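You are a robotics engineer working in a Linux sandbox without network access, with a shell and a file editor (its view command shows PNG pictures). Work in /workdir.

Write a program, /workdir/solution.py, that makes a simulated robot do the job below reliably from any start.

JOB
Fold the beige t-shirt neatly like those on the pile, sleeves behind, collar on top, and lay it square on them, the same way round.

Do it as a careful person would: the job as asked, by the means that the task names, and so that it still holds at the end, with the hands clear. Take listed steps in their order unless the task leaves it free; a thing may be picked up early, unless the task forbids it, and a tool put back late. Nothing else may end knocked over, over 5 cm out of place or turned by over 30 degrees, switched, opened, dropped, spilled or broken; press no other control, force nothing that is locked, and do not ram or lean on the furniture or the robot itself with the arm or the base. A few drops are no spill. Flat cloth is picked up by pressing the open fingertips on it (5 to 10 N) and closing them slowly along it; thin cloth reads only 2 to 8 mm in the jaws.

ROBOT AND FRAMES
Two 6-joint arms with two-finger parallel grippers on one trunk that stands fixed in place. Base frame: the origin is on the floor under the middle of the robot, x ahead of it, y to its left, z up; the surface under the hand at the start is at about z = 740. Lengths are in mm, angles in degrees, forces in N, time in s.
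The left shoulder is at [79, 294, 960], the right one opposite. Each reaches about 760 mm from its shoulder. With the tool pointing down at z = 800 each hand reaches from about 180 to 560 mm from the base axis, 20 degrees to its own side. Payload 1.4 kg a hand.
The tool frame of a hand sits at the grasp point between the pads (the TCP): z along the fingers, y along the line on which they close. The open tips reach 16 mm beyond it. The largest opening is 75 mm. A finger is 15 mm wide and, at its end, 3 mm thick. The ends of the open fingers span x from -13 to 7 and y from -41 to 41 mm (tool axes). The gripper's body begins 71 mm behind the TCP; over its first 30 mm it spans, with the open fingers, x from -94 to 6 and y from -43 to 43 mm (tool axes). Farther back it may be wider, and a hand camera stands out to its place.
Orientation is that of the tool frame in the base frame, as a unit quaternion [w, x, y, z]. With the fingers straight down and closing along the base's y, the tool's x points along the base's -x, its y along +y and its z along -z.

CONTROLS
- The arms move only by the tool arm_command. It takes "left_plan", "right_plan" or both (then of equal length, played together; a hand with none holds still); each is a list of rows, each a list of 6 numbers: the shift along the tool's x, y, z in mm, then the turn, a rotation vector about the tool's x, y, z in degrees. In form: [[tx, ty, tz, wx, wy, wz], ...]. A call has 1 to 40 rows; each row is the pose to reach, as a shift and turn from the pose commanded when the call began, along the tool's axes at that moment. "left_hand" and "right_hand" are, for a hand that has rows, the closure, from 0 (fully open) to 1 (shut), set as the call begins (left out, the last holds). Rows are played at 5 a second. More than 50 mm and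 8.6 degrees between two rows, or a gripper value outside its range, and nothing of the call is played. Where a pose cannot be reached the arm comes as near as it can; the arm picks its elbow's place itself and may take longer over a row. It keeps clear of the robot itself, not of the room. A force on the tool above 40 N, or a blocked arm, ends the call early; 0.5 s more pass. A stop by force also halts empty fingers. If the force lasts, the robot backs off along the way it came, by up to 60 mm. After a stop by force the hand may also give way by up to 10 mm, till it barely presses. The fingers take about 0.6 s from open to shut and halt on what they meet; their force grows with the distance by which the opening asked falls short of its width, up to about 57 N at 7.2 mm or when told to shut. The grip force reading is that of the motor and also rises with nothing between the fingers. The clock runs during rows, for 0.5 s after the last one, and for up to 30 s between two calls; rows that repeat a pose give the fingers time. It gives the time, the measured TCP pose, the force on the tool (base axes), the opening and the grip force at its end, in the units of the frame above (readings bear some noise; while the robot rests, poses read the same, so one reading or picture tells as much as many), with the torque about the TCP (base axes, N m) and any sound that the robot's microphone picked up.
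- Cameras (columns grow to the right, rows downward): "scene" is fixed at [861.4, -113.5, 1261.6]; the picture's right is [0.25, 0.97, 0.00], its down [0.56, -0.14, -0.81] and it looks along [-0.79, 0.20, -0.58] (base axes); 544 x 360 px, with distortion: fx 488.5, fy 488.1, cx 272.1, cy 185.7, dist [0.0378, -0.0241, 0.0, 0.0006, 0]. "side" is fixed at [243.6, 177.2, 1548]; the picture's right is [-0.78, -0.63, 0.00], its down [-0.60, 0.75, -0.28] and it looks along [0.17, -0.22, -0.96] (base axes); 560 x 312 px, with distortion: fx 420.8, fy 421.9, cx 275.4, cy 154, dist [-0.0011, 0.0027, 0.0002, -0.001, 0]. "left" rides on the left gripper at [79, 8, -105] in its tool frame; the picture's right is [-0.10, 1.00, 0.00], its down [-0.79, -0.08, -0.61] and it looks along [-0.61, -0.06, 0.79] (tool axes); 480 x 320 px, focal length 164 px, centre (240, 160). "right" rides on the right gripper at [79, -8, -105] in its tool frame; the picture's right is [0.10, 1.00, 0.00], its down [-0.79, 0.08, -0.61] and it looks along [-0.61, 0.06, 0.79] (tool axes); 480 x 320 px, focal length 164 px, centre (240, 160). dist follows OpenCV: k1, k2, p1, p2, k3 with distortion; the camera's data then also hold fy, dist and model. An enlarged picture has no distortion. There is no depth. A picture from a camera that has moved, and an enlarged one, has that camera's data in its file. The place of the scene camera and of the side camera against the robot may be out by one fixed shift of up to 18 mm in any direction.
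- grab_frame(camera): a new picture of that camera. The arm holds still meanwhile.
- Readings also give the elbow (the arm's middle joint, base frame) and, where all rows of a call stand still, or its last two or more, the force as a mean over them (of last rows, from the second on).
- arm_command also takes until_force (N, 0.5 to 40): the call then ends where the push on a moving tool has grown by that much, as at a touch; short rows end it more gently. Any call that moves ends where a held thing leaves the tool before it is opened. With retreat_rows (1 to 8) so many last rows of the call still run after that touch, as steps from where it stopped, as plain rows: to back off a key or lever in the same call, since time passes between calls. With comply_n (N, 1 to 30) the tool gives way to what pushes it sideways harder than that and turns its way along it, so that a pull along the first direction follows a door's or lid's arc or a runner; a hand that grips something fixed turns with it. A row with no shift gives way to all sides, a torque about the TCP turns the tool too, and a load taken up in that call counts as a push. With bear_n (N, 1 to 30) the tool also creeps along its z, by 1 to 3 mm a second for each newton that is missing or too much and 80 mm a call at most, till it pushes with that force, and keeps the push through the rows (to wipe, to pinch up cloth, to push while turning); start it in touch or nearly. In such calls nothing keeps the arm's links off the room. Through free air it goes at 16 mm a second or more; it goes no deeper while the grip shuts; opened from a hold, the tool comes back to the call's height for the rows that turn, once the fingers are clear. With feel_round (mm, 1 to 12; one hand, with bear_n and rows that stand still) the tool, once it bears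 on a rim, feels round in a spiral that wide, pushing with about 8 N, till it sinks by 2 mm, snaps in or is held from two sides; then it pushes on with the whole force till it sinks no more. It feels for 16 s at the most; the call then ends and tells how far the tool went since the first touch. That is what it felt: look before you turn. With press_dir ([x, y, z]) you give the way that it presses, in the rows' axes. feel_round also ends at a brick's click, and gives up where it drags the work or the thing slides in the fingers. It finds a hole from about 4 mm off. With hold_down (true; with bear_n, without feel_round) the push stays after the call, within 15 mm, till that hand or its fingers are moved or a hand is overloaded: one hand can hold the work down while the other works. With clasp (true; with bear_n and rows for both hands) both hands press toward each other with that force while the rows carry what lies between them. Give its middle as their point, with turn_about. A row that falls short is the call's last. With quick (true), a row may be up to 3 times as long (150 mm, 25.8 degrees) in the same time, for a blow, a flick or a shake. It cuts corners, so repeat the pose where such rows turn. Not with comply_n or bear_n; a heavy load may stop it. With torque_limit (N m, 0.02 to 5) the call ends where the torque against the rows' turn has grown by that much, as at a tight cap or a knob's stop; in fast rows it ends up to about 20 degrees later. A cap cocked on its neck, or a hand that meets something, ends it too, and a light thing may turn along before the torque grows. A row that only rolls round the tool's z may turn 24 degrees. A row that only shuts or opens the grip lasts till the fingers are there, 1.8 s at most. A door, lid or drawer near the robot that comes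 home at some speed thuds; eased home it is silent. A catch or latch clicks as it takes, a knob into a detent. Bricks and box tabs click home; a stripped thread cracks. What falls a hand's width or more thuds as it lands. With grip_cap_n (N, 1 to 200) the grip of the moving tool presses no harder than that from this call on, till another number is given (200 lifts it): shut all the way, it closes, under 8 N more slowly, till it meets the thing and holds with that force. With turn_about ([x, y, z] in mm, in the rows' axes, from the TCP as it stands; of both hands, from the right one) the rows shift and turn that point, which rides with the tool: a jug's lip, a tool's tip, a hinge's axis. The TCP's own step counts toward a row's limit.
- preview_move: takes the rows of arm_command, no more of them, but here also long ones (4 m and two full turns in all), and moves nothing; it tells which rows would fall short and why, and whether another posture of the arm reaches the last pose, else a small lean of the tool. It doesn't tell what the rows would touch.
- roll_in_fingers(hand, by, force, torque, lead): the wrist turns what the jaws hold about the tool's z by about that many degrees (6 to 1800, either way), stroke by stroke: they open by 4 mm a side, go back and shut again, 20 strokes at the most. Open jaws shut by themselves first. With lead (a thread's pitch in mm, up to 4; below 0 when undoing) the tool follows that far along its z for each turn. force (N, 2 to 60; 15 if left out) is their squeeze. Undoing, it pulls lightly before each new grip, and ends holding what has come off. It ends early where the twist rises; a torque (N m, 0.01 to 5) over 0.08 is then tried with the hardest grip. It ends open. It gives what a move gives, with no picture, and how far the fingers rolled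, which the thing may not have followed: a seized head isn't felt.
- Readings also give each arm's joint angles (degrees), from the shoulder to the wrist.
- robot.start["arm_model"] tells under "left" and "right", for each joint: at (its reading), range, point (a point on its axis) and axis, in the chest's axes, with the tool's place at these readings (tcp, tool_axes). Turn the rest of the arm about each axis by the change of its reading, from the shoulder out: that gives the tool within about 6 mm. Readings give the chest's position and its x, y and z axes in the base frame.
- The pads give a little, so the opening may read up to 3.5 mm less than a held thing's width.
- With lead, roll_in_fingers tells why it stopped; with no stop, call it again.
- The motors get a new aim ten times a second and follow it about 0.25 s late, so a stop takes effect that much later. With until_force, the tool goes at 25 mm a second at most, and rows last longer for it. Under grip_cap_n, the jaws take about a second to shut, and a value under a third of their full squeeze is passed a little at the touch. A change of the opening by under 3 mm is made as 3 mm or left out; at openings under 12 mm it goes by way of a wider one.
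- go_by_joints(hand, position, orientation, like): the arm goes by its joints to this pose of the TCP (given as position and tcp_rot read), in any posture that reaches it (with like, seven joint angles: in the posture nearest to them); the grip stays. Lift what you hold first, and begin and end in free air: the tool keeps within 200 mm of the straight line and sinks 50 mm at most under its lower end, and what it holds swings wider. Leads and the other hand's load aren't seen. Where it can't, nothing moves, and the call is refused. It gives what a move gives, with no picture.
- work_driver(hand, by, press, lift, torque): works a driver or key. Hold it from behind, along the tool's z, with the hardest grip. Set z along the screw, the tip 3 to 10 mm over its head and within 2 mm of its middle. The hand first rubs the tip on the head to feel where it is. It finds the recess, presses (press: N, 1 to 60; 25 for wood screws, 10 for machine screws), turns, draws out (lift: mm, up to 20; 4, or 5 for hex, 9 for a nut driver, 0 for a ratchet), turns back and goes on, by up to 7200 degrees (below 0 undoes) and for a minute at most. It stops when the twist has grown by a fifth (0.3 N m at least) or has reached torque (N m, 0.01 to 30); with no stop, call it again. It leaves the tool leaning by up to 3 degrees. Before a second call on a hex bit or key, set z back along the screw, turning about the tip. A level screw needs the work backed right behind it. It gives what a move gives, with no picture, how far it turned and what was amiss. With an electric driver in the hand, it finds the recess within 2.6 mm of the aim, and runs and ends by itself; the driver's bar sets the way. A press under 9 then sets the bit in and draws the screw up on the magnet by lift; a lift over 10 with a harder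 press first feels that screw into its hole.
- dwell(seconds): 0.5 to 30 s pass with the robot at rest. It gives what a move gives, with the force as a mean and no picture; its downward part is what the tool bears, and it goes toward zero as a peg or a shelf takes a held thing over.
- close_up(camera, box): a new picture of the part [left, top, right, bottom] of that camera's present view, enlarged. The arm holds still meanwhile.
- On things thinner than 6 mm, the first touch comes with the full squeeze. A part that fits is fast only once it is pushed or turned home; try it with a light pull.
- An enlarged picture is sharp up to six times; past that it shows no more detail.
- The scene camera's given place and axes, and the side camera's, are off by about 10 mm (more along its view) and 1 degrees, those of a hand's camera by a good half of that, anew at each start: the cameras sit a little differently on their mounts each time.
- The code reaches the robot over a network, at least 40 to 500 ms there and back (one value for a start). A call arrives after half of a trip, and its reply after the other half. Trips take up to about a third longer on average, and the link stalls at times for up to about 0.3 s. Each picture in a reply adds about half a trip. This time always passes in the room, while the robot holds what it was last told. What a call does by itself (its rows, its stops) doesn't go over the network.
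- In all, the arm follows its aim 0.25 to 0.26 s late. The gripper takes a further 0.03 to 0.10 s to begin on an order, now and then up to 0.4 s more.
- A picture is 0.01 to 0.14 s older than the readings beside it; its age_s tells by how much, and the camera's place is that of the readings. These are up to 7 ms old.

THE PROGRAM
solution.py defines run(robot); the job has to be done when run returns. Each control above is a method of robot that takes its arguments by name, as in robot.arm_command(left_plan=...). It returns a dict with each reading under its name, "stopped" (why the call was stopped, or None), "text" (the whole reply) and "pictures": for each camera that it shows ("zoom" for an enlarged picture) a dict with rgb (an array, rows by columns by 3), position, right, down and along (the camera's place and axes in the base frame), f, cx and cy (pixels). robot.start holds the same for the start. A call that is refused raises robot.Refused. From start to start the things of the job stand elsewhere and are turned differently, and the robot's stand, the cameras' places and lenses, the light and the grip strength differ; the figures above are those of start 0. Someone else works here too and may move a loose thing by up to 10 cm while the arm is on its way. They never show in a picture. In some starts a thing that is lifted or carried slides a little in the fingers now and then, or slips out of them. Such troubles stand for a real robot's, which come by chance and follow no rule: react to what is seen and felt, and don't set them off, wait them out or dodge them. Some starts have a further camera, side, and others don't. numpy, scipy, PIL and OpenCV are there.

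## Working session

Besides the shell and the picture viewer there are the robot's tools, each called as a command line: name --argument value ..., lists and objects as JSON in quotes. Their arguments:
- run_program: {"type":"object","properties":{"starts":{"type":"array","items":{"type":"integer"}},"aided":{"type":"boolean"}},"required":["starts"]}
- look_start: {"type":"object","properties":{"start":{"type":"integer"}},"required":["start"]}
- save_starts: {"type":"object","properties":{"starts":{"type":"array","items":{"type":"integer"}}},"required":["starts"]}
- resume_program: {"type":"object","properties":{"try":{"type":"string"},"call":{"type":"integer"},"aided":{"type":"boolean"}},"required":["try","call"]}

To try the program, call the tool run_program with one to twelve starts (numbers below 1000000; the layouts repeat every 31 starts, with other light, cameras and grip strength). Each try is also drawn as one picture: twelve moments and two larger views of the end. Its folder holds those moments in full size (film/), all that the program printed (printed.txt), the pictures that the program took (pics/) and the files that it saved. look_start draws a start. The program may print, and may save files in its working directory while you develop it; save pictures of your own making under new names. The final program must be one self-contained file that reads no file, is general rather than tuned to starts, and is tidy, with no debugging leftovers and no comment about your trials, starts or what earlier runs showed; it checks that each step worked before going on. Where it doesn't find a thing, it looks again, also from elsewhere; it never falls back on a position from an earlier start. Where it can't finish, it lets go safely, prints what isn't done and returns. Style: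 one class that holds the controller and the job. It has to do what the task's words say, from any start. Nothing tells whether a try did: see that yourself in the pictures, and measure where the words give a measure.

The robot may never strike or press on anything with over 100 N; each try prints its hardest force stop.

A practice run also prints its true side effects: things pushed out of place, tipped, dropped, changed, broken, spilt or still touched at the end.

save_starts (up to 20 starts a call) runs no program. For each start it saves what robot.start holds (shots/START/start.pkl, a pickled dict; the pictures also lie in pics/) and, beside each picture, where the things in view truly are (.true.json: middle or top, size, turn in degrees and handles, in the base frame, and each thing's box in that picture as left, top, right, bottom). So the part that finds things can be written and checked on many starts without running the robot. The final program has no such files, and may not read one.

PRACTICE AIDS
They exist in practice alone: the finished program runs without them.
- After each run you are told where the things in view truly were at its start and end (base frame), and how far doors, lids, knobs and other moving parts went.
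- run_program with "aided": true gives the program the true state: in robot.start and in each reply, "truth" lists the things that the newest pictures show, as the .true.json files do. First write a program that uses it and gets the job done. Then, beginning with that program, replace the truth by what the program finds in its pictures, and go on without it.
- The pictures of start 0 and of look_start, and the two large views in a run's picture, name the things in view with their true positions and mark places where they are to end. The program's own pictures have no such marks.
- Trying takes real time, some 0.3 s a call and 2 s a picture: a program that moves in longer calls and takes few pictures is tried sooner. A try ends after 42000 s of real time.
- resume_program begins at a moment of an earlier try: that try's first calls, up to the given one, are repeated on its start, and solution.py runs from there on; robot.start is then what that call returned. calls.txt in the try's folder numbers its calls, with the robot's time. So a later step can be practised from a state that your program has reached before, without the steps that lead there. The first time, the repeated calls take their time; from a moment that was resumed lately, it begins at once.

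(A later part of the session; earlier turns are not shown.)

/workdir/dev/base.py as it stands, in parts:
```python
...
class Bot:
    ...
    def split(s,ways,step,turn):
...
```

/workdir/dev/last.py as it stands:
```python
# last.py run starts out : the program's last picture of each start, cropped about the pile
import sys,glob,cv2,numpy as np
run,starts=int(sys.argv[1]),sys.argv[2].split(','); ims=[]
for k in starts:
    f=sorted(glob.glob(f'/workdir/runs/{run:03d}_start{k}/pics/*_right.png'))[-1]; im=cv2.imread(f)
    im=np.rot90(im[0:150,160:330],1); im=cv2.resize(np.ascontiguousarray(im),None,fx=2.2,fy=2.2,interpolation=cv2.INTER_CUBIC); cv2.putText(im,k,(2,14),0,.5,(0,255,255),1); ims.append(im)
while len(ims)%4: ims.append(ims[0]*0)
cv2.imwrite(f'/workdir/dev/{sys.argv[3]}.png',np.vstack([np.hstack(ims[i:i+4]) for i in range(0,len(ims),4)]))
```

View /workdir/runs/052_start161/film.png

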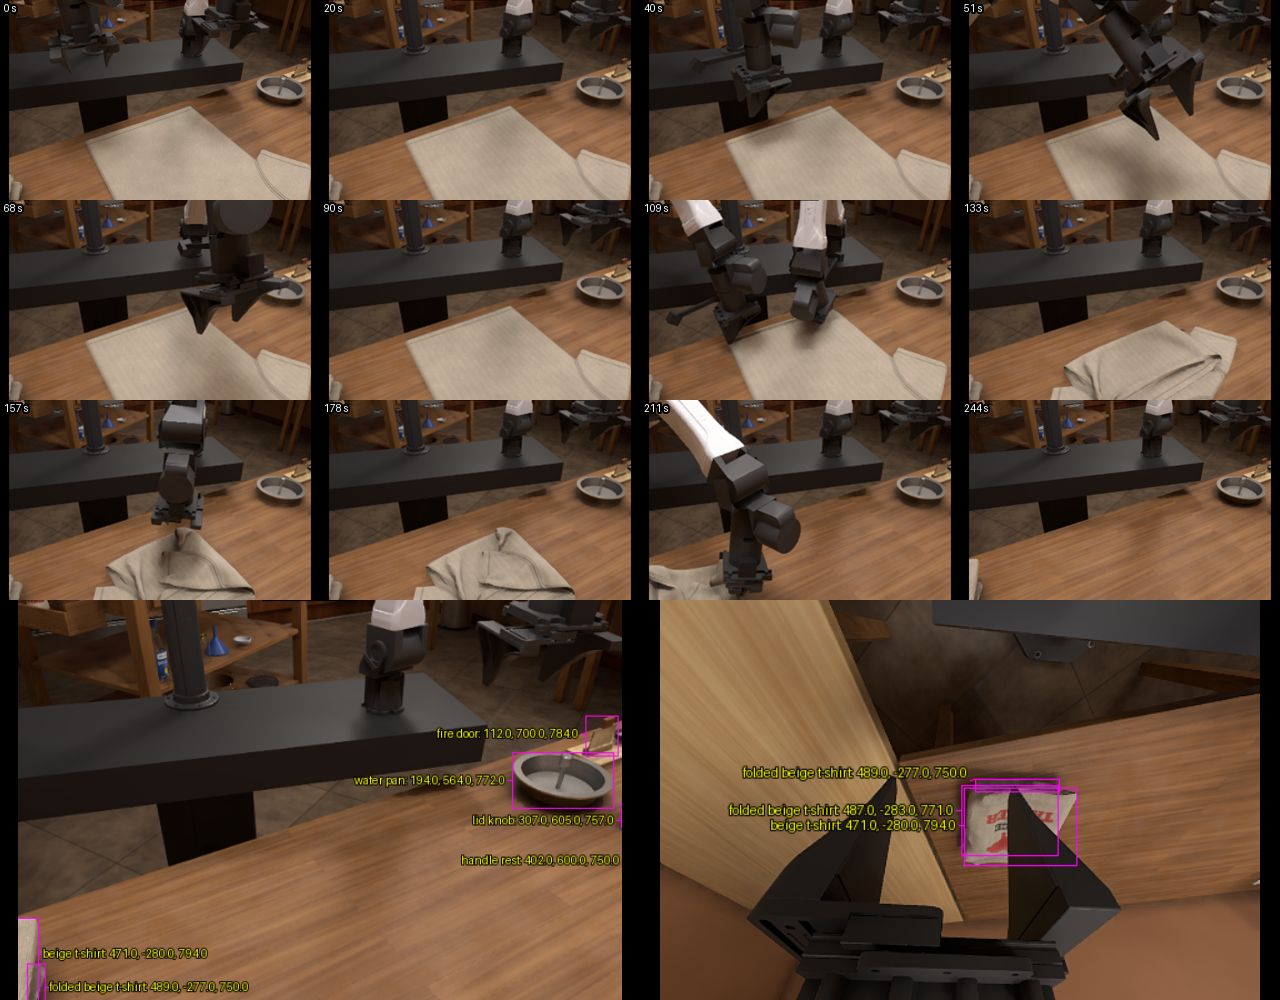

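View /workdir/runs/052_start207/film.png

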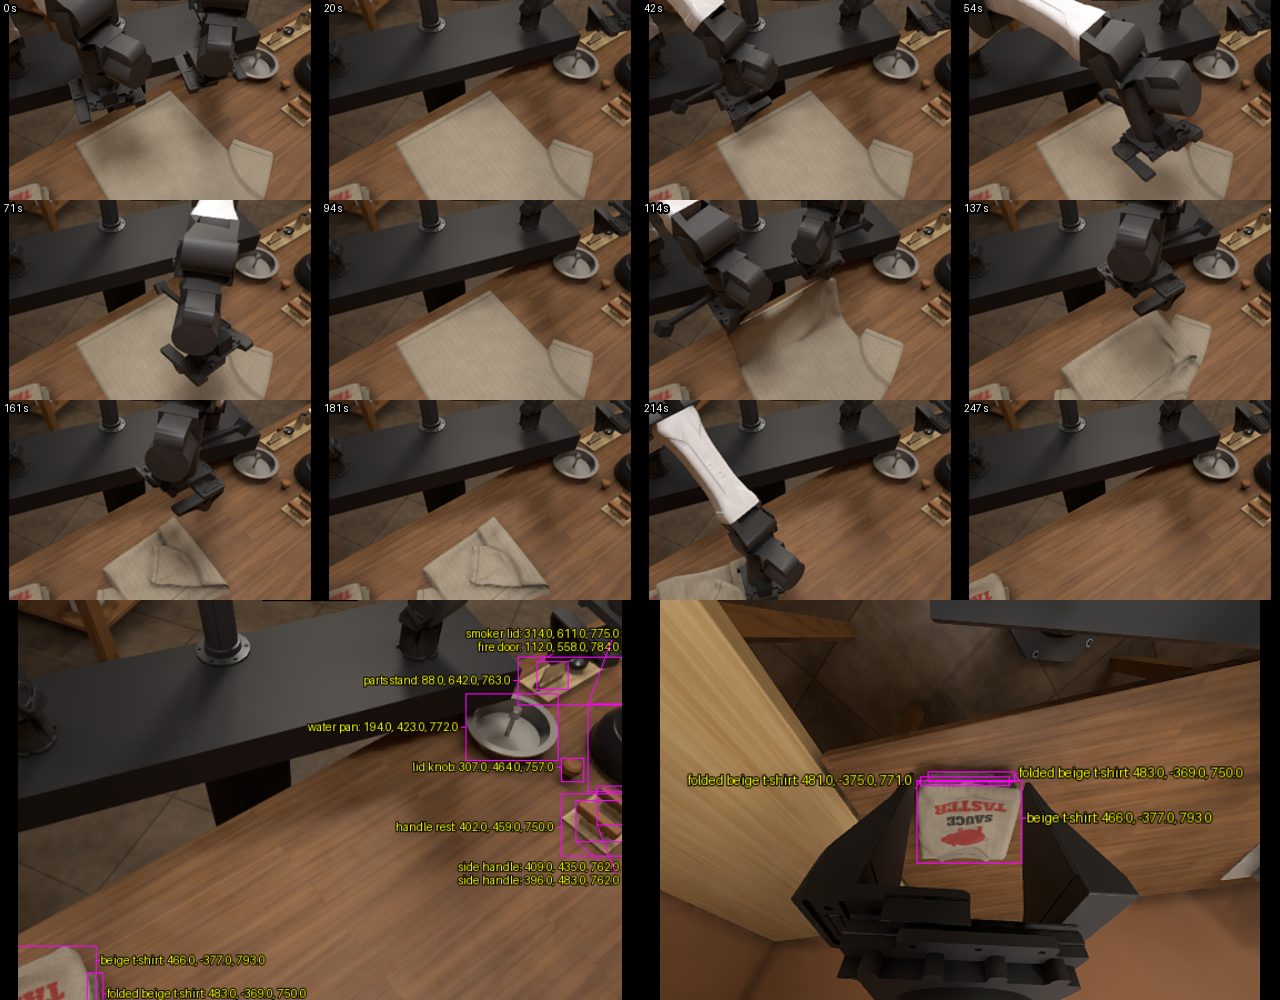

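run_program --starts '[156,157,158,159,160,162,163,164,165,166]'

```text
start 156: the program ran to its end; ended at 266 s after 144 calls; force stops 0; side effects: none; picture: runs/053_start156/film.png
truly, at the start (base frame, mm): beige t-shirt middle [494.0, 124.0, 742.0], its own corners (two of the hem, then the upper outer ends) [[315.0, -98.0, 742.0], [227.0, 224.0, 742.0], [538.0, 398.0, 743.0], [671.0, -89.0, 743.0]], the middle of its top edge [690.0, 178.0, 742.0], 100% lying open; water pan middle [230.0, 529.0, 772.0], turned -75.0 degrees; lid knob middle [343.0, 570.0, 757.0], turned -75.0 degrees; side handle middle [444.0, 541.0, 762.0], turned -75.0 degrees; handle rest middle [438.0, 565.0, 750.0], turned -75.0 degrees; folded beige t-shirt middle [508.0, -275.0, 771.0], turned -81.0 degrees; side handle middle [431.0, 589.0, 762.0], turned -75.0 degrees; folded beige t-shirt middle [509.0, -267.0, 750.0], turned -84.0 degrees
truly, at the end (base frame, mm): beige t-shirt middle [487.0, -261.0, 793.0], its own corners (two of the hem, then the upper outer ends) [[566.0, -234.0, 786.0], [557.0, -303.0, 794.0], [502.0, -196.0, 791.0], [532.0, -325.0, 783.0]], the middle of its top edge [611.0, -237.0, 783.0], 28% lying open; water pan middle [230.0, 529.0, 772.0], turned -75.0 degrees; lid knob middle [343.0, 570.0, 757.0], turned -75.0 degrees; fire door middle [148.0, 664.0, 784.0], turned -75.0 degrees; handle rest middle [438.0, 565.0, 750.0], turned -75.0 degrees; folded beige t-shirt middle [508.0, -275.0, 771.0], turned -81.0 degrees; folded beige t-shirt middle [509.0, -267.0, 750.0], turned -84.0 degrees; parts stand middle [123.0, 748.0, 763.0], turned -75.0 degrees
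Done: the shirt lies folded on the pile; its edges are within 12 mm of the pile's, its collar within 20 mm of the middle.

start 157: the program ran to its end; ended at 282 s after 141 calls; force stops 0; side effects: none; picture: runs/053_start157/film.png
truly, at the start (base frame, mm): beige t-shirt middle [494.0, 53.0, 742.0], its own corners (two of the hem, then the upper outer ends) [[315.0, -168.0, 742.0], [227.0, 153.0, 742.0], [538.0, 327.0, 743.0], [671.0, -160.0, 743.0]], the middle of its top edge [690.0, 107.0, 742.0], 100% lying open; water pan middle [230.0, 458.0, 772.0], turned -75.0 degrees; side handle middle [444.0, 470.0, 762.0], turned -75.0 degrees; lid knob middle [343.0, 499.0, 757.0], turned -75.0 degrees; handle rest middle [438.0, 494.0, 750.0], turned -75.0 degrees; side handle middle [431.0, 518.0, 762.0], turned -75.0 degrees; folded beige t-shirt middle [543.0, -331.0, 771.0], turned -96.0 degrees
truly, at the end (base frame, mm): beige t-shirt middle [525.0, -318.0, 793.0], its own corners (two of the hem, then the upper outer ends) [[608.0, -306.0, 787.0], [580.0, -372.0, 792.0], [544.0, -256.0, 791.0], [560.0, -383.0, 782.0]], the middle of its top edge [648.0, -329.0, 783.0], 28% lying open; water pan middle [230.0, 458.0, 772.0], turned -75.0 degrees; lid knob middle [343.0, 499.0, 757.0], turned -75.0 degrees; fire door middle [148.0, 594.0, 784.0], turned -75.0 degrees; side handle middle [444.0, 470.0, 762.0], turned -75.0 degrees; handle rest middle [438.0, 494.0, 750.0], turned -75.0 degrees; smoker lid middle [349.0, 646.0, 775.0], turned -75.0 degrees; folded beige t-shirt middle [543.0, -331.0, 771.0], turned -96.0 degrees; folded beige t-shirt middle [546.0, -327.0, 750.0], turned -99.0 degrees; parts stand middle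 [123.0, 678.0, 763.0], turned -75.0 degrees
Done: the shirt lies folded on the pile; its edges are within 14 mm of the pile's, its collar within 10 mm of the middle.

start 158: the program ran to its end; ended at 270 s after 147 calls; force stops 0; side effects: none; picture: runs/053_start158/film.png
truly, at the start (base frame, mm): beige t-shirt middle [459.0, 89.0, 742.0], its own corners (two of the hem, then the upper outer ends) [[279.0, -133.0, 742.0], [191.0, 188.0, 742.0], [503.0, 363.0, 743.0], [636.0, -124.0, 743.0]], the middle of its top edge [654.0, 142.0, 742.0], 100% lying open; folded beige t-shirt middle [482.0, -295.0, 771.0], turned -81.0 degrees; folded beige t-shirt middle [482.0, -288.0, 750.0], turned -83.0 degrees; water pan middle [194.0, 493.0, 772.0], turned -75.0 degrees; side handle middle [409.0, 505.0, 762.0], turned -75.0 degrees; lid knob middle [307.0, 535.0, 757.0], turned -75.0 degrees
truly, at the end (base frame, mm): beige t-shirt middle [469.0, -301.0, 793.0], its own corners (two of the hem, then the upper outer ends) [[554.0, -255.0, 783.0], [534.0, -344.0, 791.0], [478.0, -240.0, 795.0], [517.0, -337.0, 782.0]], the middle of its top edge [588.0, -286.0, 783.0], 29% lying open; water pan middle [194.0, 493.0, 772.0], turned -75.0 degrees; fire door middle [112.0, 629.0, 784.0], turned -75.0 degrees; folded beige t-shirt middle [482.0, -295.0, 771.0], turned -81.0 degrees; folded beige t-shirt middle [482.0, -288.0, 750.0], turned -83.0 degrees; parts stand middle [88.0, 713.0, 763.0], turned -75.0 degrees
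Done: the shirt lies folded on the pile; its edges are within 2 mm of the pile's, its collar within 6 mm of the middle.

start 159: the program ran to its end; ended at 291 s after 144 calls; force stops 0; side effects: none; picture: runs/053_start159/film.png
truly, at the start (base frame, mm): beige t-shirt middle [459.0, -53.0, 742.0], its own corners (two of the hem, then the upper outer ends) [[279.0, -274.0, 742.0], [191.0, 47.0, 742.0], [503.0, 221.0, 743.0], [636.0, -266.0, 743.0]], the middle of its top edge [654.0, 1.0, 742.0], 100% lying open; side handle middle [409.0, 364.0, 762.0], turned -75.0 degrees; water pan middle [194.0, 352.0, 772.0], turned -75.0 degrees; lid knob middle [307.0, 393.0, 757.0], turned -75.0 degrees; folded beige t-shirt middle [515.0, -498.0, 771.0], turned -94.0 degrees; folded beige t-shirt middle [518.0, -493.0, 750.0], turned -96.0 degrees; handle rest middle [402.0, 388.0, 750.0], turned -75.0 degrees; side handle middle [396.0, 412.0, 762.0], turned -75.0 degrees
truly, at the end (base frame, mm): beige t-shirt middle [503.0, -500.0, 795.0], its own corners (two of the hem, then the upper outer ends) [[579.0, -495.0, 788.0], [554.0, -541.0, 800.0], [531.0, -473.0, 795.0], [537.0, -551.0, 782.0]], the middle of its top edge [614.0, -501.0, 783.0], 29% lying open; lid knob middle [307.0, 393.0, 757.0], turned -75.0 degrees; water pan middle [194.0, 352.0, 772.0], turned -75.0 degrees; side handle middle [396.0, 412.0, 762.0], turned -75.0 degrees; smoker lid middle [314.0, 540.0, 775.0], turned -75.0 degrees; side handle middle [409.0, 364.0, 762.0], turned -75.0 degrees; fire door middle [112.0, 488.0, 784.0], turned -75.0 degrees; handle rest middle [402.0, 388.0, 750.0], turned -75.0 degrees; parts stand middle [88.0, 572.0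, 763.0], turned -75.0 degrees; folded beige t-shirt middle [515.0, -498.0, 771.0], turned -94.0 degrees; folded beige t-shirt middle [518.0, -493.0, 750.0], turned -96.0 degrees; leaflet middle [606.0, 605.0, 873.0], turned -75.0 degrees
Done: the shirt lies folded on the pile; its edges are within 10 mm of the pile's, its collar within 8 mm of the middle.

start 160: the program ran to its end; ended at 258 s after 147 calls; force stops 0; side effects: none; picture: runs/053_start160/film.png
truly, at the start (base frame, mm): beige t-shirt middle [459.0, -53.0, 742.0], its own corners (two of the hem, then the upper outer ends) [[279.0, -274.0, 742.0], [191.0, 47.0, 742.0], [503.0, 221.0, 743.0], [636.0, -266.0, 743.0]], the middle of its top edge [654.0, 1.0, 742.0], 100% lying open; folded beige t-shirt middle [478.0, -476.0, 771.0], turned -73.0 degrees; folded beige t-shirt middle [478.0, -466.0, 750.0], turned -76.0 degrees; water pan middle [194.0, 352.0, 772.0], turned -75.0 degrees; side handle middle [409.0, 364.0, 762.0], turned -75.0 degrees; lid knob middle [307.0, 393.0, 757.0], turned -75.0 degrees; handle rest middle [402.0, 388.0, 750.0], turned -75.0 degrees; side handle middle [396.0, 412.0, 762.0], turned -75.0 degrees
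truly, at the end (base frame, mm): beige t-shirt middle [461.0, -471.0, 793.0], its own corners (two of the hem, then the upper outer ends) [[538.0, -421.0, 785.0], [534.0, -512.0, 793.0], [451.0, -412.0, 799.0], [513.0, -509.0, 782.0]], the middle of its top edge [579.0, -438.0, 783.0], 29% lying open; lid knob middle [307.0, 393.0, 757.0], turned -75.0 degrees; water pan middle [194.0, 352.0, 772.0], turned -75.0 degrees; fire door middle [112.0, 488.0, 784.0], turned -75.0 degrees; handle rest middle [402.0, 388.0, 750.0], turned -75.0 degrees; folded beige t-shirt middle [478.0, -476.0, 771.0], turned -73.0 degrees; parts stand middle [88.0, 572.0, 763.0], turned -75.0 degrees; folded beige t-shirt middle [478.0, -466.0, 750.0], turned -76.0 degrees; leaflet middle [606.0, 605.0, 873.0], turned -75.0 degrees
Done: the shirt lies folded on the pile; its edges are within 6 mm of the pile's, its collar within 8 mm of the middle.

start 162: the program ran to its end; ended at 252 s after 147 calls; force stops 0; side effects: none; picture: runs/053_start162/film.png
truly, at the start (base frame, mm): beige t-shirt middle [459.0, -53.0, 742.0], its own corners (two of the hem, then the upper outer ends) [[279.0, -274.0, 742.0], [191.0, 47.0, 742.0], [503.0, 221.0, 743.0], [636.0, -266.0, 743.0]], the middle of its top edge [654.0, 1.0, 742.0], 100% lying open; side handle middle [409.0, 364.0, 762.0], turned -75.0 degrees; water pan middle [194.0, 352.0, 772.0], turned -75.0 degrees; lid knob middle [307.0, 393.0, 757.0], turned -75.0 degrees; handle rest middle [402.0, 388.0, 750.0], turned -75.0 degrees; side handle middle [396.0, 412.0, 762.0], turned -75.0 degrees
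truly, at the end (base frame, mm): beige t-shirt middle [466.0, -469.0, 793.0], its own corners (two of the hem, then the upper outer ends) [[554.0, -427.0, 785.0], [542.0, -505.0, 795.0], [457.0, -422.0, 791.0], [510.0, -512.0, 782.0]], the middle of its top edge [585.0, -445.0, 783.0], 29% lying open; water pan middle [194.0, 352.0, 772.0], turned -75.0 degrees; smoker lid middle [314.0, 540.0, 775.0], turned -75.0 degrees; side handle middle [396.0, 412.0, 762.0], turned -75.0 degrees; fire door middle [112.0, 488.0, 784.0], turned -75.0 degrees; side handle middle [409.0, 364.0, 762.0], turned -75.0 degrees; handle rest middle [402.0, 388.0, 750.0], turned -75.0 degrees; folded beige t-shirt middle [482.0, -474.0, 771.0], turned -79.0 degrees; parts stand middle [88.0, 572.0, 763.0], turned -75.0 degrees; folded beige t-shirt middle [482.0, -466.0, 750.0], turned -81.0 degrees; fire bowl middle [238.0, 753.0, 790.0], turned -75.0 degrees; leaflet middle [606.0, 605.0, 873.0], turned -75.0 degrees
Done: the shirt lies folded on the pile; its edges are within 8 mm of the pile's, its collar within 14 mm of the middle.

start 163: the program ran to its end; ended at 268 s after 147 calls; force stops 0; side effects: none; picture: runs/053_start163/film.png
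truly, at the start (base frame, mm): beige t-shirt middle [459.0, 18.0, 742.0], its own corners (two of the hem, then the upper outer ends) [[279.0, -204.0, 742.0], [191.0, 118.0, 742.0], [503.0, 292.0, 743.0], [636.0, -195.0, 743.0]], the middle of its top edge [654.0, 72.0, 742.0], 100% lying open; folded beige t-shirt middle [471.0, -392.0, 771.0], turned -81.0 degrees; folded beige t-shirt middle [472.0, -384.0, 750.0], turned -84.0 degrees; water pan middle [194.0, 423.0, 772.0], turned -75.0 degrees; side handle middle [409.0, 435.0, 762.0], turned -75.0 degrees; lid knob middle [307.0, 464.0, 757.0], turned -75.0 degrees; handle rest middle [402.0, 459.0, 750.0], turned -75.0 degrees; side handle middle [396.0, 483.0, 762.0], turned -75.0 degrees
truly, at the end (base frame, mm): beige t-shirt middle [455.0, -382.0, 793.0], its own corners (two of the hem, then the upper outer ends) [[535.0, -343.0, 786.0], [522.0, -416.0, 792.0], [463.0, -330.0, 792.0], [501.0, -426.0, 782.0]], the middle of its top edge [576.0, -366.0, 783.0], 30% lying open; lid knob middle [307.0, 464.0, 757.0], turned -75.0 degrees; water pan middle [194.0, 423.0, 772.0], turned -75.0 degrees; side handle middle [409.0, 435.0, 762.0], turned -75.0 degrees; side handle middle [396.0, 483.0, 762.0], turned -75.0 degrees; fire door middle [112.0, 558.0, 784.0], turned -75.0 degrees; handle rest middle [402.0, 459.0, 750.0], turned -75.0 degrees; smoker lid middle [314.0, 611.0, 775.0], turned -75.0 degrees; folded beige t-shirt middle [471.0, -392.0, 771.0], turned -81.0 degrees; folded beige t-shirt middle [472.0, -384.0, 750.0], turned -84.0 degrees; parts stand middle [88.0, 642.0, 763.0], turned -75.0 degrees
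Done: the shirt lies folded on the pile; its edges are within 10 mm of the pile's, its collar within 12 mm of the middle.

start 164: the program ran to its end; ended at 313 s after 147 calls; force stops 0; side effects: none; picture: runs/053_start164/film.png
truly, at the start (base frame, mm): beige t-shirt middle [459.0, 18.0, 742.0], its own corners (two of the hem, then the upper outer ends) [[279.0, -204.0, 742.0], [191.0, 118.0, 742.0], [503.0, 292.0, 743.0], [636.0, -195.0, 743.0]], the middle of its top edge [654.0, 72.0, 742.0], 100% lying open; side handle middle [409.0, 435.0, 762.0], turned -75.0 degrees; lid knob middle [307.0, 464.0, 757.0], turned -75.0 degrees; folded beige t-shirt middle [471.0, -390.0, 771.0], turned -86.0 degrees; handle rest middle [402.0, 459.0, 750.0], turned -75.0 degrees; folded beige t-shirt middle [473.0, -384.0, 750.0], turned -89.0 degrees; side handle middle [396.0, 483.0, 762.0], turned -75.0 degrees
truly, at the end (base frame, mm): beige t-shirt middle [461.0, -382.0, 793.0], its own corners (two of the hem, then the upper outer ends) [[543.0, -343.0, 786.0], [522.0, -415.0, 796.0], [477.0, -323.0, 794.0], [508.0, -429.0, 782.0]], the middle of its top edge [582.0, -374.0, 783.0], 29% lying open; lid knob middle [307.0, 464.0, 757.0], turned -75.0 degrees; water pan middle [194.0, 423.0, 772.0], turned -75.0 degrees; side handle middle [409.0, 435.0, 762.0], turned -75.0 degrees; side handle middle [396.0, 483.0, 762.0], turned -75.0 degrees; handle rest middle [402.0, 459.0, 750.0], turned -75.0 degrees; fire door middle [112.0, 558.0, 784.0], turned -75.0 degrees; smoker lid middle [314.0, 611.0, 775.0], turned -75.0 degrees; folded beige t-shirt middle [471.0, -390.0, 771.0], turned -86.0 degrees; folded beige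 t-shirt middle [473.0, -384.0, 750.0], turned -89.0 degrees; parts stand middle [88.0, 642.0, 763.0], turned -75.0 degrees
Done: the shirt lies folded on the pile; its edges are within 12 mm of the pile's, its collar within 8 mm of the middle.

start 165: the program ran to its end; ended at 268 s after 147 calls; force stops 0; side effects: none; picture: runs/053_start165/film.png
truly, at the start (base frame, mm): beige t-shirt middle [459.0, 18.0, 742.0], its own corners (two of the hem, then the upper outer ends) [[279.0, -204.0, 742.0], [191.0, 118.0, 742.0], [503.0, 292.0, 743.0], [636.0, -195.0, 743.0]], the middle of its top edge [654.0, 72.0, 742.0], 100% lying open; water pan middle [194.0, 423.0, 772.0], turned -75.0 degrees; side handle middle [409.0, 435.0, 762.0], turned -75.0 degrees; lid knob middle [307.0, 464.0, 757.0], turned -75.0 degrees; handle rest middle [402.0, 459.0, 750.0], turned -75.0 degrees; side handle middle [396.0, 483.0, 762.0], turned -75.0 degrees; folded beige t-shirt middle [463.0, -370.0, 771.0], turned -83.0 degrees; folded beige t-shirt middle [464.0, -362.0, 750.0], turned -85.0 degrees
truly, at the end (base frame, mm): beige t-shirt middle [452.0, -372.0, 794.0], its own corners (two of the hem, then the upper outer ends) [[531.0, -335.0, 787.0], [520.0, -425.0, 798.0], [463.0, -316.0, 796.0], [499.0, -415.0, 782.0]], the middle of its top edge [572.0, -361.0, 783.0], 29% lying open; lid knob middle [307.0, 464.0, 757.0], turned -75.0 degrees; water pan middle [194.0, 423.0, 772.0], turned -75.0 degrees; side handle middle [409.0, 435.0, 762.0], turned -75.0 degrees; side handle middle [396.0, 483.0, 762.0], turned -75.0 degrees; handle rest middle [402.0, 459.0, 750.0], turned -75.0 degrees; folded beige t-shirt middle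 [463.0, -370.0, 771.0], turned -83.0 degrees; smoker lid middle [314.0, 611.0, 775.0], turned -75.0 degrees; fire door middle [112.0, 558.0, 784.0], turned -75.0 degrees; folded beige t-shirt middle [464.0, -362.0, 750.0], turned -85.0 degrees; parts stand middle [88.0, 642.0, 763.0], turned -75.0 degrees; leaflet middle [606.0, 675.0, 873.0], turned -75.0 degrees
Done: the shirt lies folded on the pile; its edges are within 4 mm of the pile's, its collar within 2 mm of the middle.

start 166: the program ran to its end; ended at 258 s after 145 calls; force stops 0; side effects: none; picture: runs/053_start166/film.png
truly, at the start (base frame, mm): beige t-shirt middle [494.0, 53.0, 742.0], its own corners (two of the hem, then the upper outer ends) [[315.0, -168.0, 742.0], [227.0, 153.0, 742.0], [538.0, 327.0, 743.0], [671.0, -160.0, 743.0]], the middle of its top edge [690.0, 107.0, 742.0], 100% lying open; water pan middle [230.0, 458.0, 772.0], turned -75.0 degrees; side handle middle [444.0, 470.0, 762.0], turned -75.0 degrees; folded beige t-shirt middle [499.0, -330.0, 771.0], turned -71.0 degrees; lid knob middle [343.0, 499.0, 757.0], turned -75.0 degrees; folded beige t-shirt middle [498.0, -320.0, 750.0], turned -73.0 degrees; handle rest middle [438.0, 494.0, 750.0], turned -75.0 degrees; side handle middle [431.0, 518.0, 762.0], turned -75.0 degrees
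truly, at the end (base frame, mm): beige t-shirt middle [485.0, -331.0, 794.0], its own corners (two of the hem, then the upper outer ends) [[554.0, -277.0, 786.0], [565.0, -367.0, 792.0], [485.0, -277.0, 799.0], [531.0, -360.0, 790.0]], the middle of its top edge [601.0, -298.0, 783.0], 28% lying open; water pan middle [230.0, 458.0, 772.0], turned -75.0 degrees; fire door middle [148.0, 594.0, 784.0], turned -75.0 degrees; smoker lid middle [349.0, 646.0, 775.0], turned -75.0 degrees; folded beige t-shirt middle [499.0, -330.0, 771.0], turned -71.0 degrees; folded beige t-shirt middle [498.0, -320.0, 750.0], turned -73.0 degrees; parts stand middle [123.0, 678.0, 763.0], turned -75.0 degrees
Done: the shirt lies folded on the pile; its edges are within 6 mm of the pile's, its collar within 2 mm of the middle.
```

```bash
cd /workdir && python3 dev/last.py 053 156,157,158,159,160,162,163,164,165,166 a && cat > dev/tv.py <<'E'
import numpy as np,sys
def show(d):
    for k,(p,t,c,m) in d.items():
        a=np.radians(t+90);R=np.array([[np.cos(a),np.sin(a)],[-np.sin(a),np.cos(a)]])
        cu=R@(np.array(c)-p);mu=R@(np.array(m)-p)
        print(k,'collar u,v',cu.round(0),'middle u,v',mu.round(0),'axis turn',round(float(np.degrees(np.arctan2(*(cu-mu)[::-1]))),1))
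E
cd dev && python3 - <<'E'
from tv import show
show({156:((508,-275),-81,(611,-237),(487,-261)),157:((543,-331),-96,(648,-329),(525,-318)),158:((482,-295),-81,(588,-286),(469,-301)),
159:((515,-498),-94,(614,-501),(503,-500)),160:((478,-476),-73,(579,-438),(461,-471)),162:((482,-474),-79,(585,-445),(466,-469)),
163:((471,-392),-81,(576,-366),(455,-382)),164:((471,-390),-86,(582,-374),(461,-382)),165:((463,-370),-83,(572,-361),(452,-372)),166:((499,-330),-71,(601,-298),(485,-331))})
E
```

```text
156 collar u,v [108.  21.] middle u,v [-19.  17.] axis turn 2.0
157 collar u,v [104.  13.] middle u,v [-19.  11.] axis turn 0.9
158 collar u,v [106.  -8.] middle u,v [-14.  -4.] axis turn -1.8
159 collar u,v [99.  4.] middle u,v [-12.  -3.] axis turn 3.5
160 collar u,v [108.   7.] middle u,v [-15.  10.] axis turn -1.4
162 collar u,v [107.   9.] middle u,v [-15.   8.] axis turn 0.4
163 collar u,v [108.   9.] middle u,v [-14.  12.] axis turn -1.5
164 collar u,v [112.   8.] middle u,v [-9.  9.] axis turn -0.2
165 collar u,v [109.  -4.] middle u,v [-11.  -1.] axis turn -1.8
166 collar u,v [107.  -3.] middle u,v [-14.   4.] axis turn -3.1
```

View /workdir/dev/a.png

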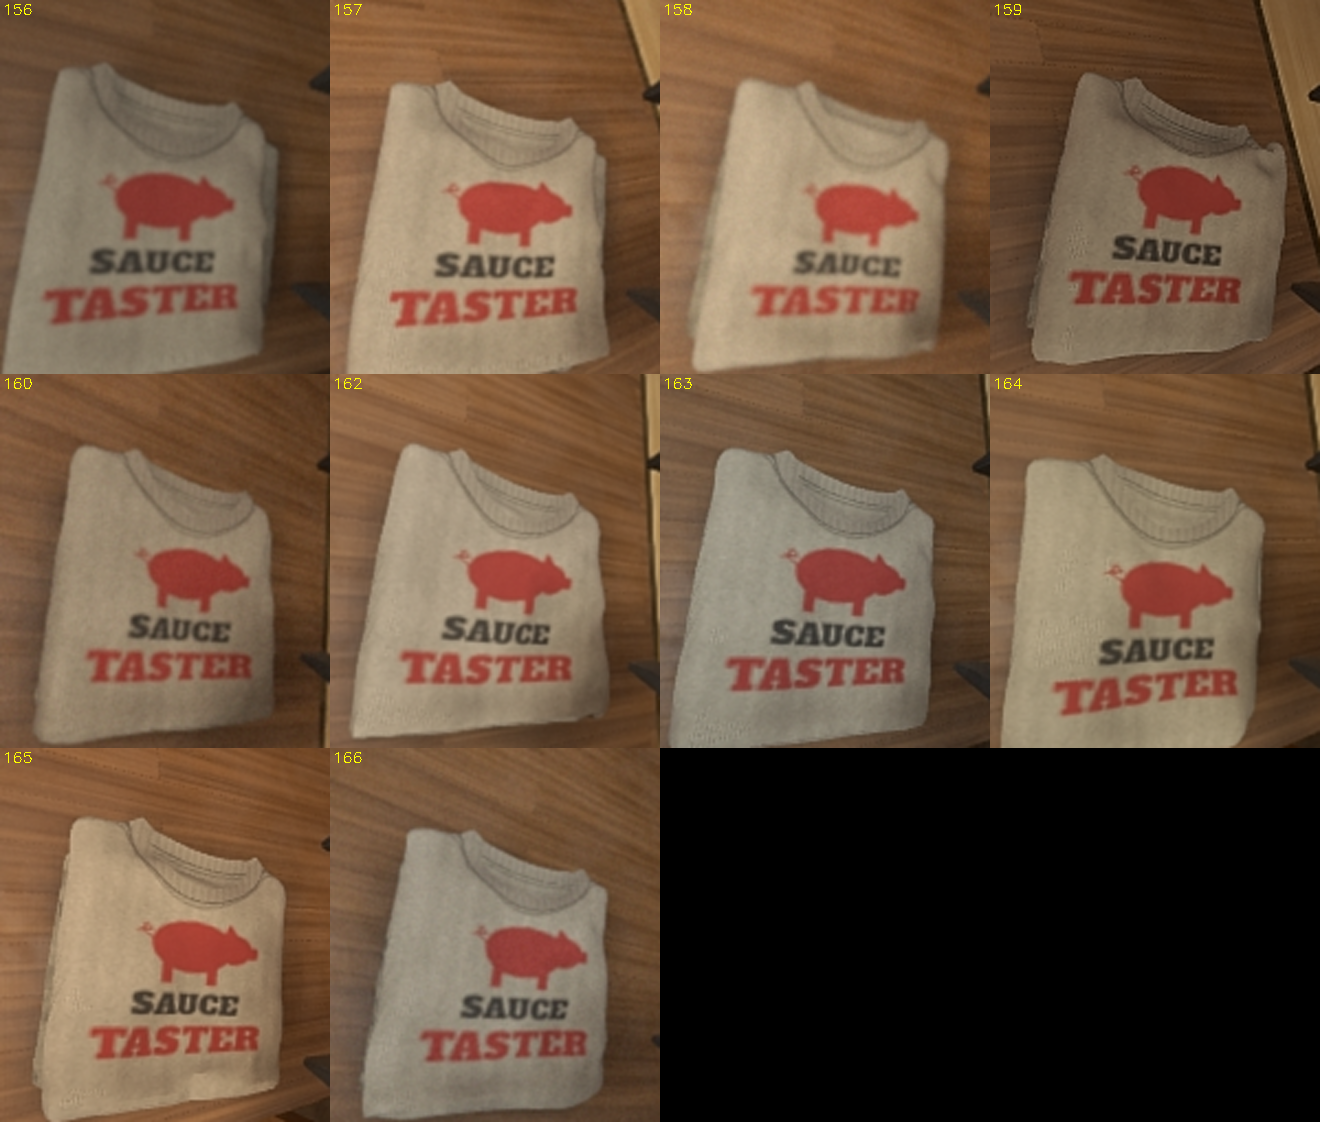

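```bash
cd /workdir && ls runs/053_start159/pics | tail -14; tail -45 runs/053_start159/calls.txt | cut -c1-170; python3 - <<'E'
import glob,cv2,numpy as np
fs=sorted(glob.glob('/workdir/runs/053_start159/pics/*_right.png'))[-9:]
ims=[cv2.imread(f) for f in fs]
for f,i in zip(fs,ims): cv2.putText(i,f.split('/')[-1],(2,14),0,.5,(0,255,255),1)
cv2.imwrite('/workdir/dev/b.png',np.vstack([np.hstack(ims[i:i+3]) for i in (0,3,6)]))
E
```

```text
139_right.json
139_right.png
141_right.json
141_right.png
144_right.json
144_right.png
146_right.json
146_right.png
148_right.json
148_right.png
159_right.json
159_right.png
173_right.json
173_right.png
100 180.9 s arm_command
101 182.8 s arm_command
102 188.5 s arm_command
103 190.4 s arm_command
104 190.8 s grab_frame
105 193.8 s arm_command
106 197.5 s arm_command
107 197.9 s grab_frame
108 201.7 s arm_command
109 205.3 s arm_command
110 205.6 s grab_frame
111 208.9 s arm_command
112 209.2 s grab_frame
113 213.2 s arm_command
114 213.6 s grab_frame
115 217.1 s arm_command
116 217.5 s grab_frame
117 220.8 s arm_command
118 221.2 s grab_frame
119 224.6 s arm_command
120 225.0 s grab_frame
121 226.5 s arm_command
122 228.6 s arm_command
123 230.3 s arm_command
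124 236.2 s arm_command
125 237.7 s arm_command
126 239.2 s arm_command
127 240.8 s arm_command
128 244.7 s arm_command
129 245.1 s grab_frame
130 249.2 s arm_command
131 251.3 s arm_command
132 253.4 s arm_command
133 258.9 s arm_command
134 260.1 s arm_command
135 261.9 s arm_command
136 263.5 s arm_command
137 265.4 s arm_command
138 274.4 s arm_command
139 281.0 s arm_command
140 283.8 s arm_command
141 284.2 s grab_frame
142 286.2 s arm_command
143 287.3 s arm_command
144 290.6 s arm_command
```

View /workdir/dev/b.png

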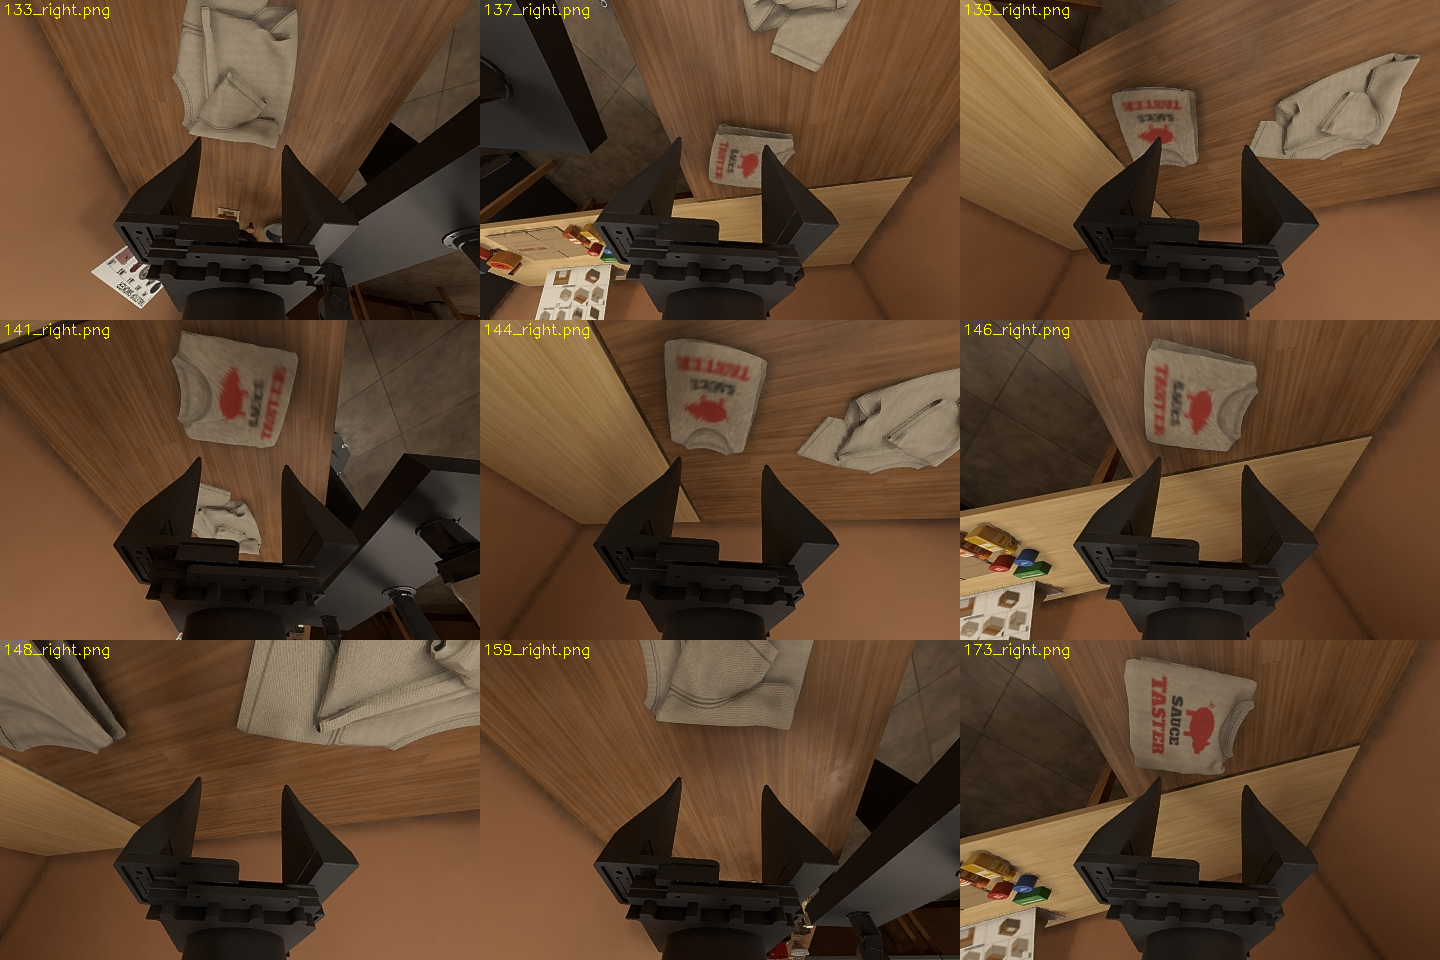

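View /workdir/runs/053_start159/film.png

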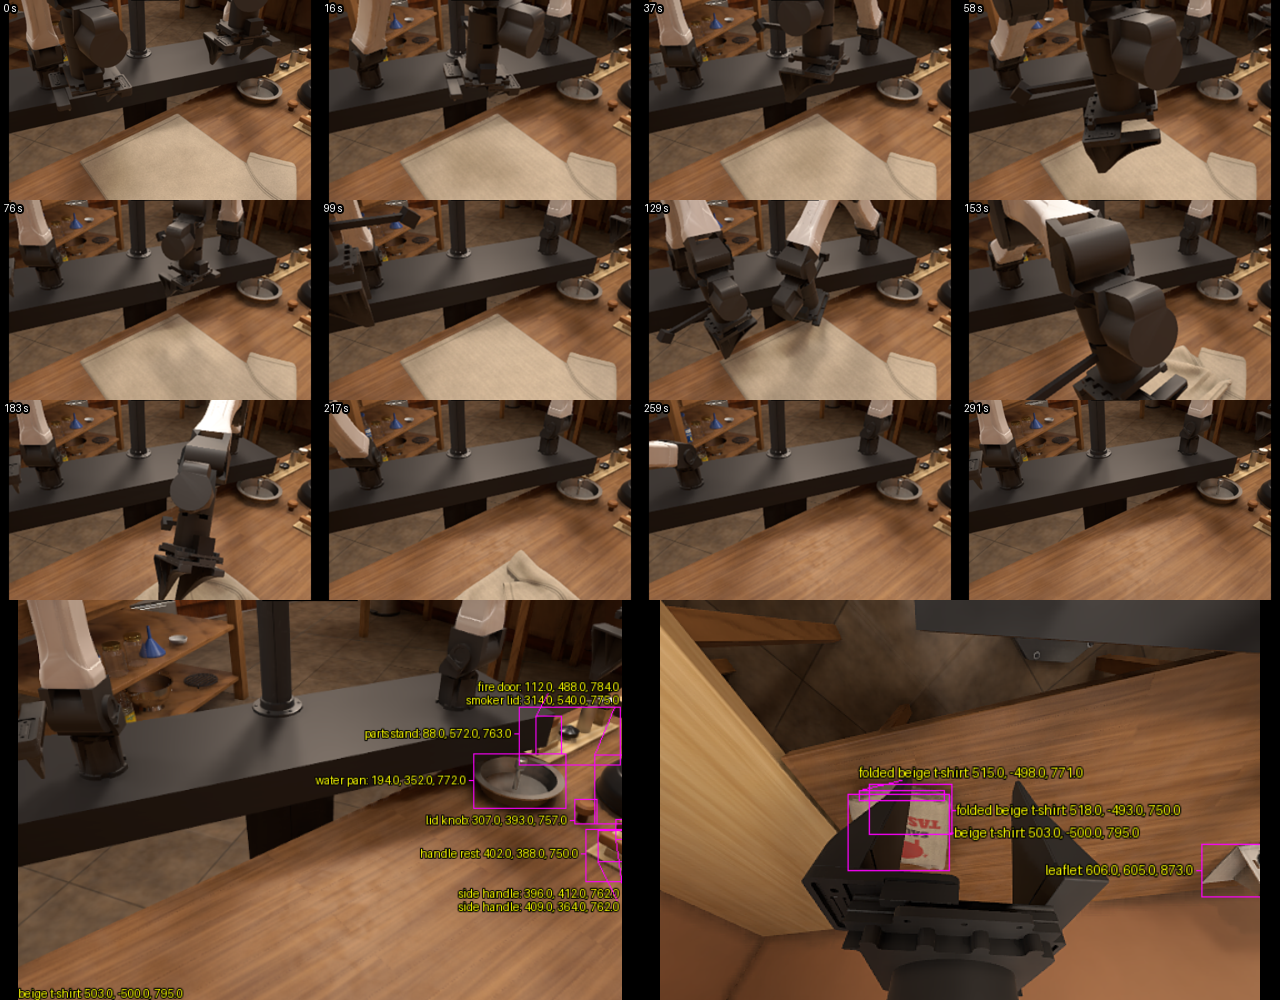

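```bash
cd /workdir && cat dev/ur.py; echo ------; cat dev/r1.py; echo ------; cat dev/t9.py; ls shots | tr '\n' ' '; ls dev | tr '\n' ' '
```

```text
# ur.py run start body.py : solution.py = the final build + restored calibration + an experiment
import sys,pickle,base64,zlib,subprocess
run,k=int(sys.argv[1]),sys.argv[2]; m=pickle.load(open(f'/workdir/runs/{run:03d}_start{k}/st.pkl','rb'))
open('/workdir/dev/st.py','w').write(f'''import base64,zlib
def restore(robot):
    b=Dev.__new__(Dev); b.__dict__.update(pickle.loads(zlib.decompress(base64.b64decode({base64.b64encode(zlib.compress(pickle.dumps(m)))!r})))); b.robot=robot; b.reading=robot.start
    b.base={{h:np.array([60.,SIDE[h]*300.,960.]) for h in HANDS}}; b.sent={{h:b.read_pose(h) for h in HANDS}}; return b
''')
subprocess.run(f'cd /workdir; cat dev/st.py dev/film.py {sys.argv[3]} > dev/e24.py; sh dev/mk.sh e24',shell=True)
------
def run(robot):
    b=restore(robot); b.shirt=np.r_[228.2,-40.6,15.3,UNFOLDED]; frame=b.folding_frame(); grips={h:(9,152,-90,10) for h in HANDS}
    for u in (80,104,128,152,176,200):
        ways={h:[b.nominal(h,b.hem_at(grips,frame,u-10,z)[h]) for z in (280,130)] for h in HANDS}
        print(u,b.can_play(ways),robot.preview_move(**{h+'_plan':b.plan(h,w) for h,w in ways.items()})['text'][:300])
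------
# t9.py run start : offline replay of an unaided run's later looks; saves the controller's state
import sys,pickle,glob; sys.path.insert(0,'/workdir/dev')
from replay import *
run,k=int(sys.argv[1]),sys.argv[2]; d=f'/workdir/runs/{run:03d}_start{k}'; S=load('/workdir/dev/sol_048.py')
b=calibrate(S,d); b.park=lambda *a:None; b.find_pile(); flat=b.shirt.copy(); fr=b.folding_frame()
print(k,'shirt',flat[:3],'pile',b.pile[:3],'line',S.local(flat,fr[:2]),'runup',round(b.run_up()))
P=b.robot.p; n=len(P)
def view(i,op=74.9):
    b.robot.i=i%n; b.reading={h+'_grip_width':op for h in S.HANDS}; return b.snap(P[i][0])
b.shirt[:2]=S.place(fr,20,0)[:2]; b.refit([view(-15,2.5),view(-14,2.5)],lambda u,v:u>290,(3,),50); print(' dragged',S.local(fr,S.place(b.shirt,333,0))-[333,0],round(b.shirt[2]-fr[2],1))
b.reading={h+'_grip_width':74.9 for h in S.HANDS}
b.shirt[7]=198; b.robot.i=n-13; v1=b.survey(); print(' half',b.shirt)
b.shirt[S.LEFT]=64; b.robot.i=n-10; v2=b.survey(S.HANDS[::-1]); print(' left',b.shirt)
b.find_pile(); body=S.local(b.pile,S.place(b.shirt,333,0)); print(' body',body,'rel',round(b.shirt[2]-b.pile[2],1),'astray',round(body[0]-b.run_up()))
print(' cuff',S.local(b.pile,b.find_cuff('right'))); e=b.find_left_edge(); print(' edge',S.local(b.pile,e[:2]),round(e[2]-b.pile[2],1))
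st={a:getattr(b,a) for a in ('error','stated_mount','mount','colours','shirt','pile','pile_pattern')}; st['n']=0; pickle.dump(st,open(d+'/st.pkl','wb'))
def top(views,fr,us,vs):
    g=S.level_grid(fr,us,vs,10); im=np.zeros(g.shape,np.uint8); best=np.zeros(g.shape[:2])
    for v in views:
        p=b.camera(v)[0]; w=(b.sample(v,np.float32(b.clear_of_gripper(v)),g)>.99)/np.linalg.norm(g-p,axis=2)**6; c=b.sample(v,v['rgb'],g); im[w>best]=c[w>best]; best=np.maximum(best,w)
    return im
im=np.hstack([top(v2,b.shirt,np.arange(480,160,-1.),np.arange(120,-280,-1.)),top([b.seen[-1]],b.pile,np.arange(480,160,-1.),np.arange(320,80,-1.))]); cv2.putText(im,k,(2,14),0,.5,(255,255,0),1)
cv2.imwrite(f'/tmp/t9_{k}.png',im[:,:,::-1])
0 1 10 100 101 102 103 104 105 106 107 108 109 11 110 111 113 114 12 13 130 14 144 145 15 16 17 18 19 2 20 21 22 23 24 25 26 27 28 29 3 30 4 5 6 7 8 9 a.png a1.png apex.py b.png ba.py base.py cal.py cal12.pkl cal16.pkl cal4.pkl cal9.pkl chk.py core.py core_v1.py core_v4.py core_v8.py dry.py e0.py e1.py e10.py e11.py e12.py e13.py e14.py e15.py e16.py e17.py e18.py e19.py e2.py e20.py e21.py e22.py e23.py e24.py e25.py e26.py e27.py e27b.py e3.py e4.py e5.py e6.py e7.py e8.py e9.py fake.py film.py final.py grid.py hems.py hk.py hooks.py jfit.py jfit2.py jfit3.py job.py job_v1.py job_v2.py job_v3.py job_v4.py job_v5.py job_v6.py job_v7.py job_v8.py kin.py last.py lg.sh mk.sh mont.py off.py ov.py pnp.py r1.py rect.py reg.py replay.py res.py rs.py rv.sh sheet.py sig.py sol_029.py sol_037.py sol_045.py sol_048.py sol_052.py st.py t.py t2.py t3.py t4.py t5.py t6.py t7.py t8.py t9.py t_fit.py tile.py tops.py trailer.py tv.py ur.py views.pkl wid.py 
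```

save_starts --starts '[159]'

```text
shots/159: start.pkl, pics/000_scene.true.json, pics/000_right.true.json, pics/000_left.true.json, pics/000_side.true.json
```

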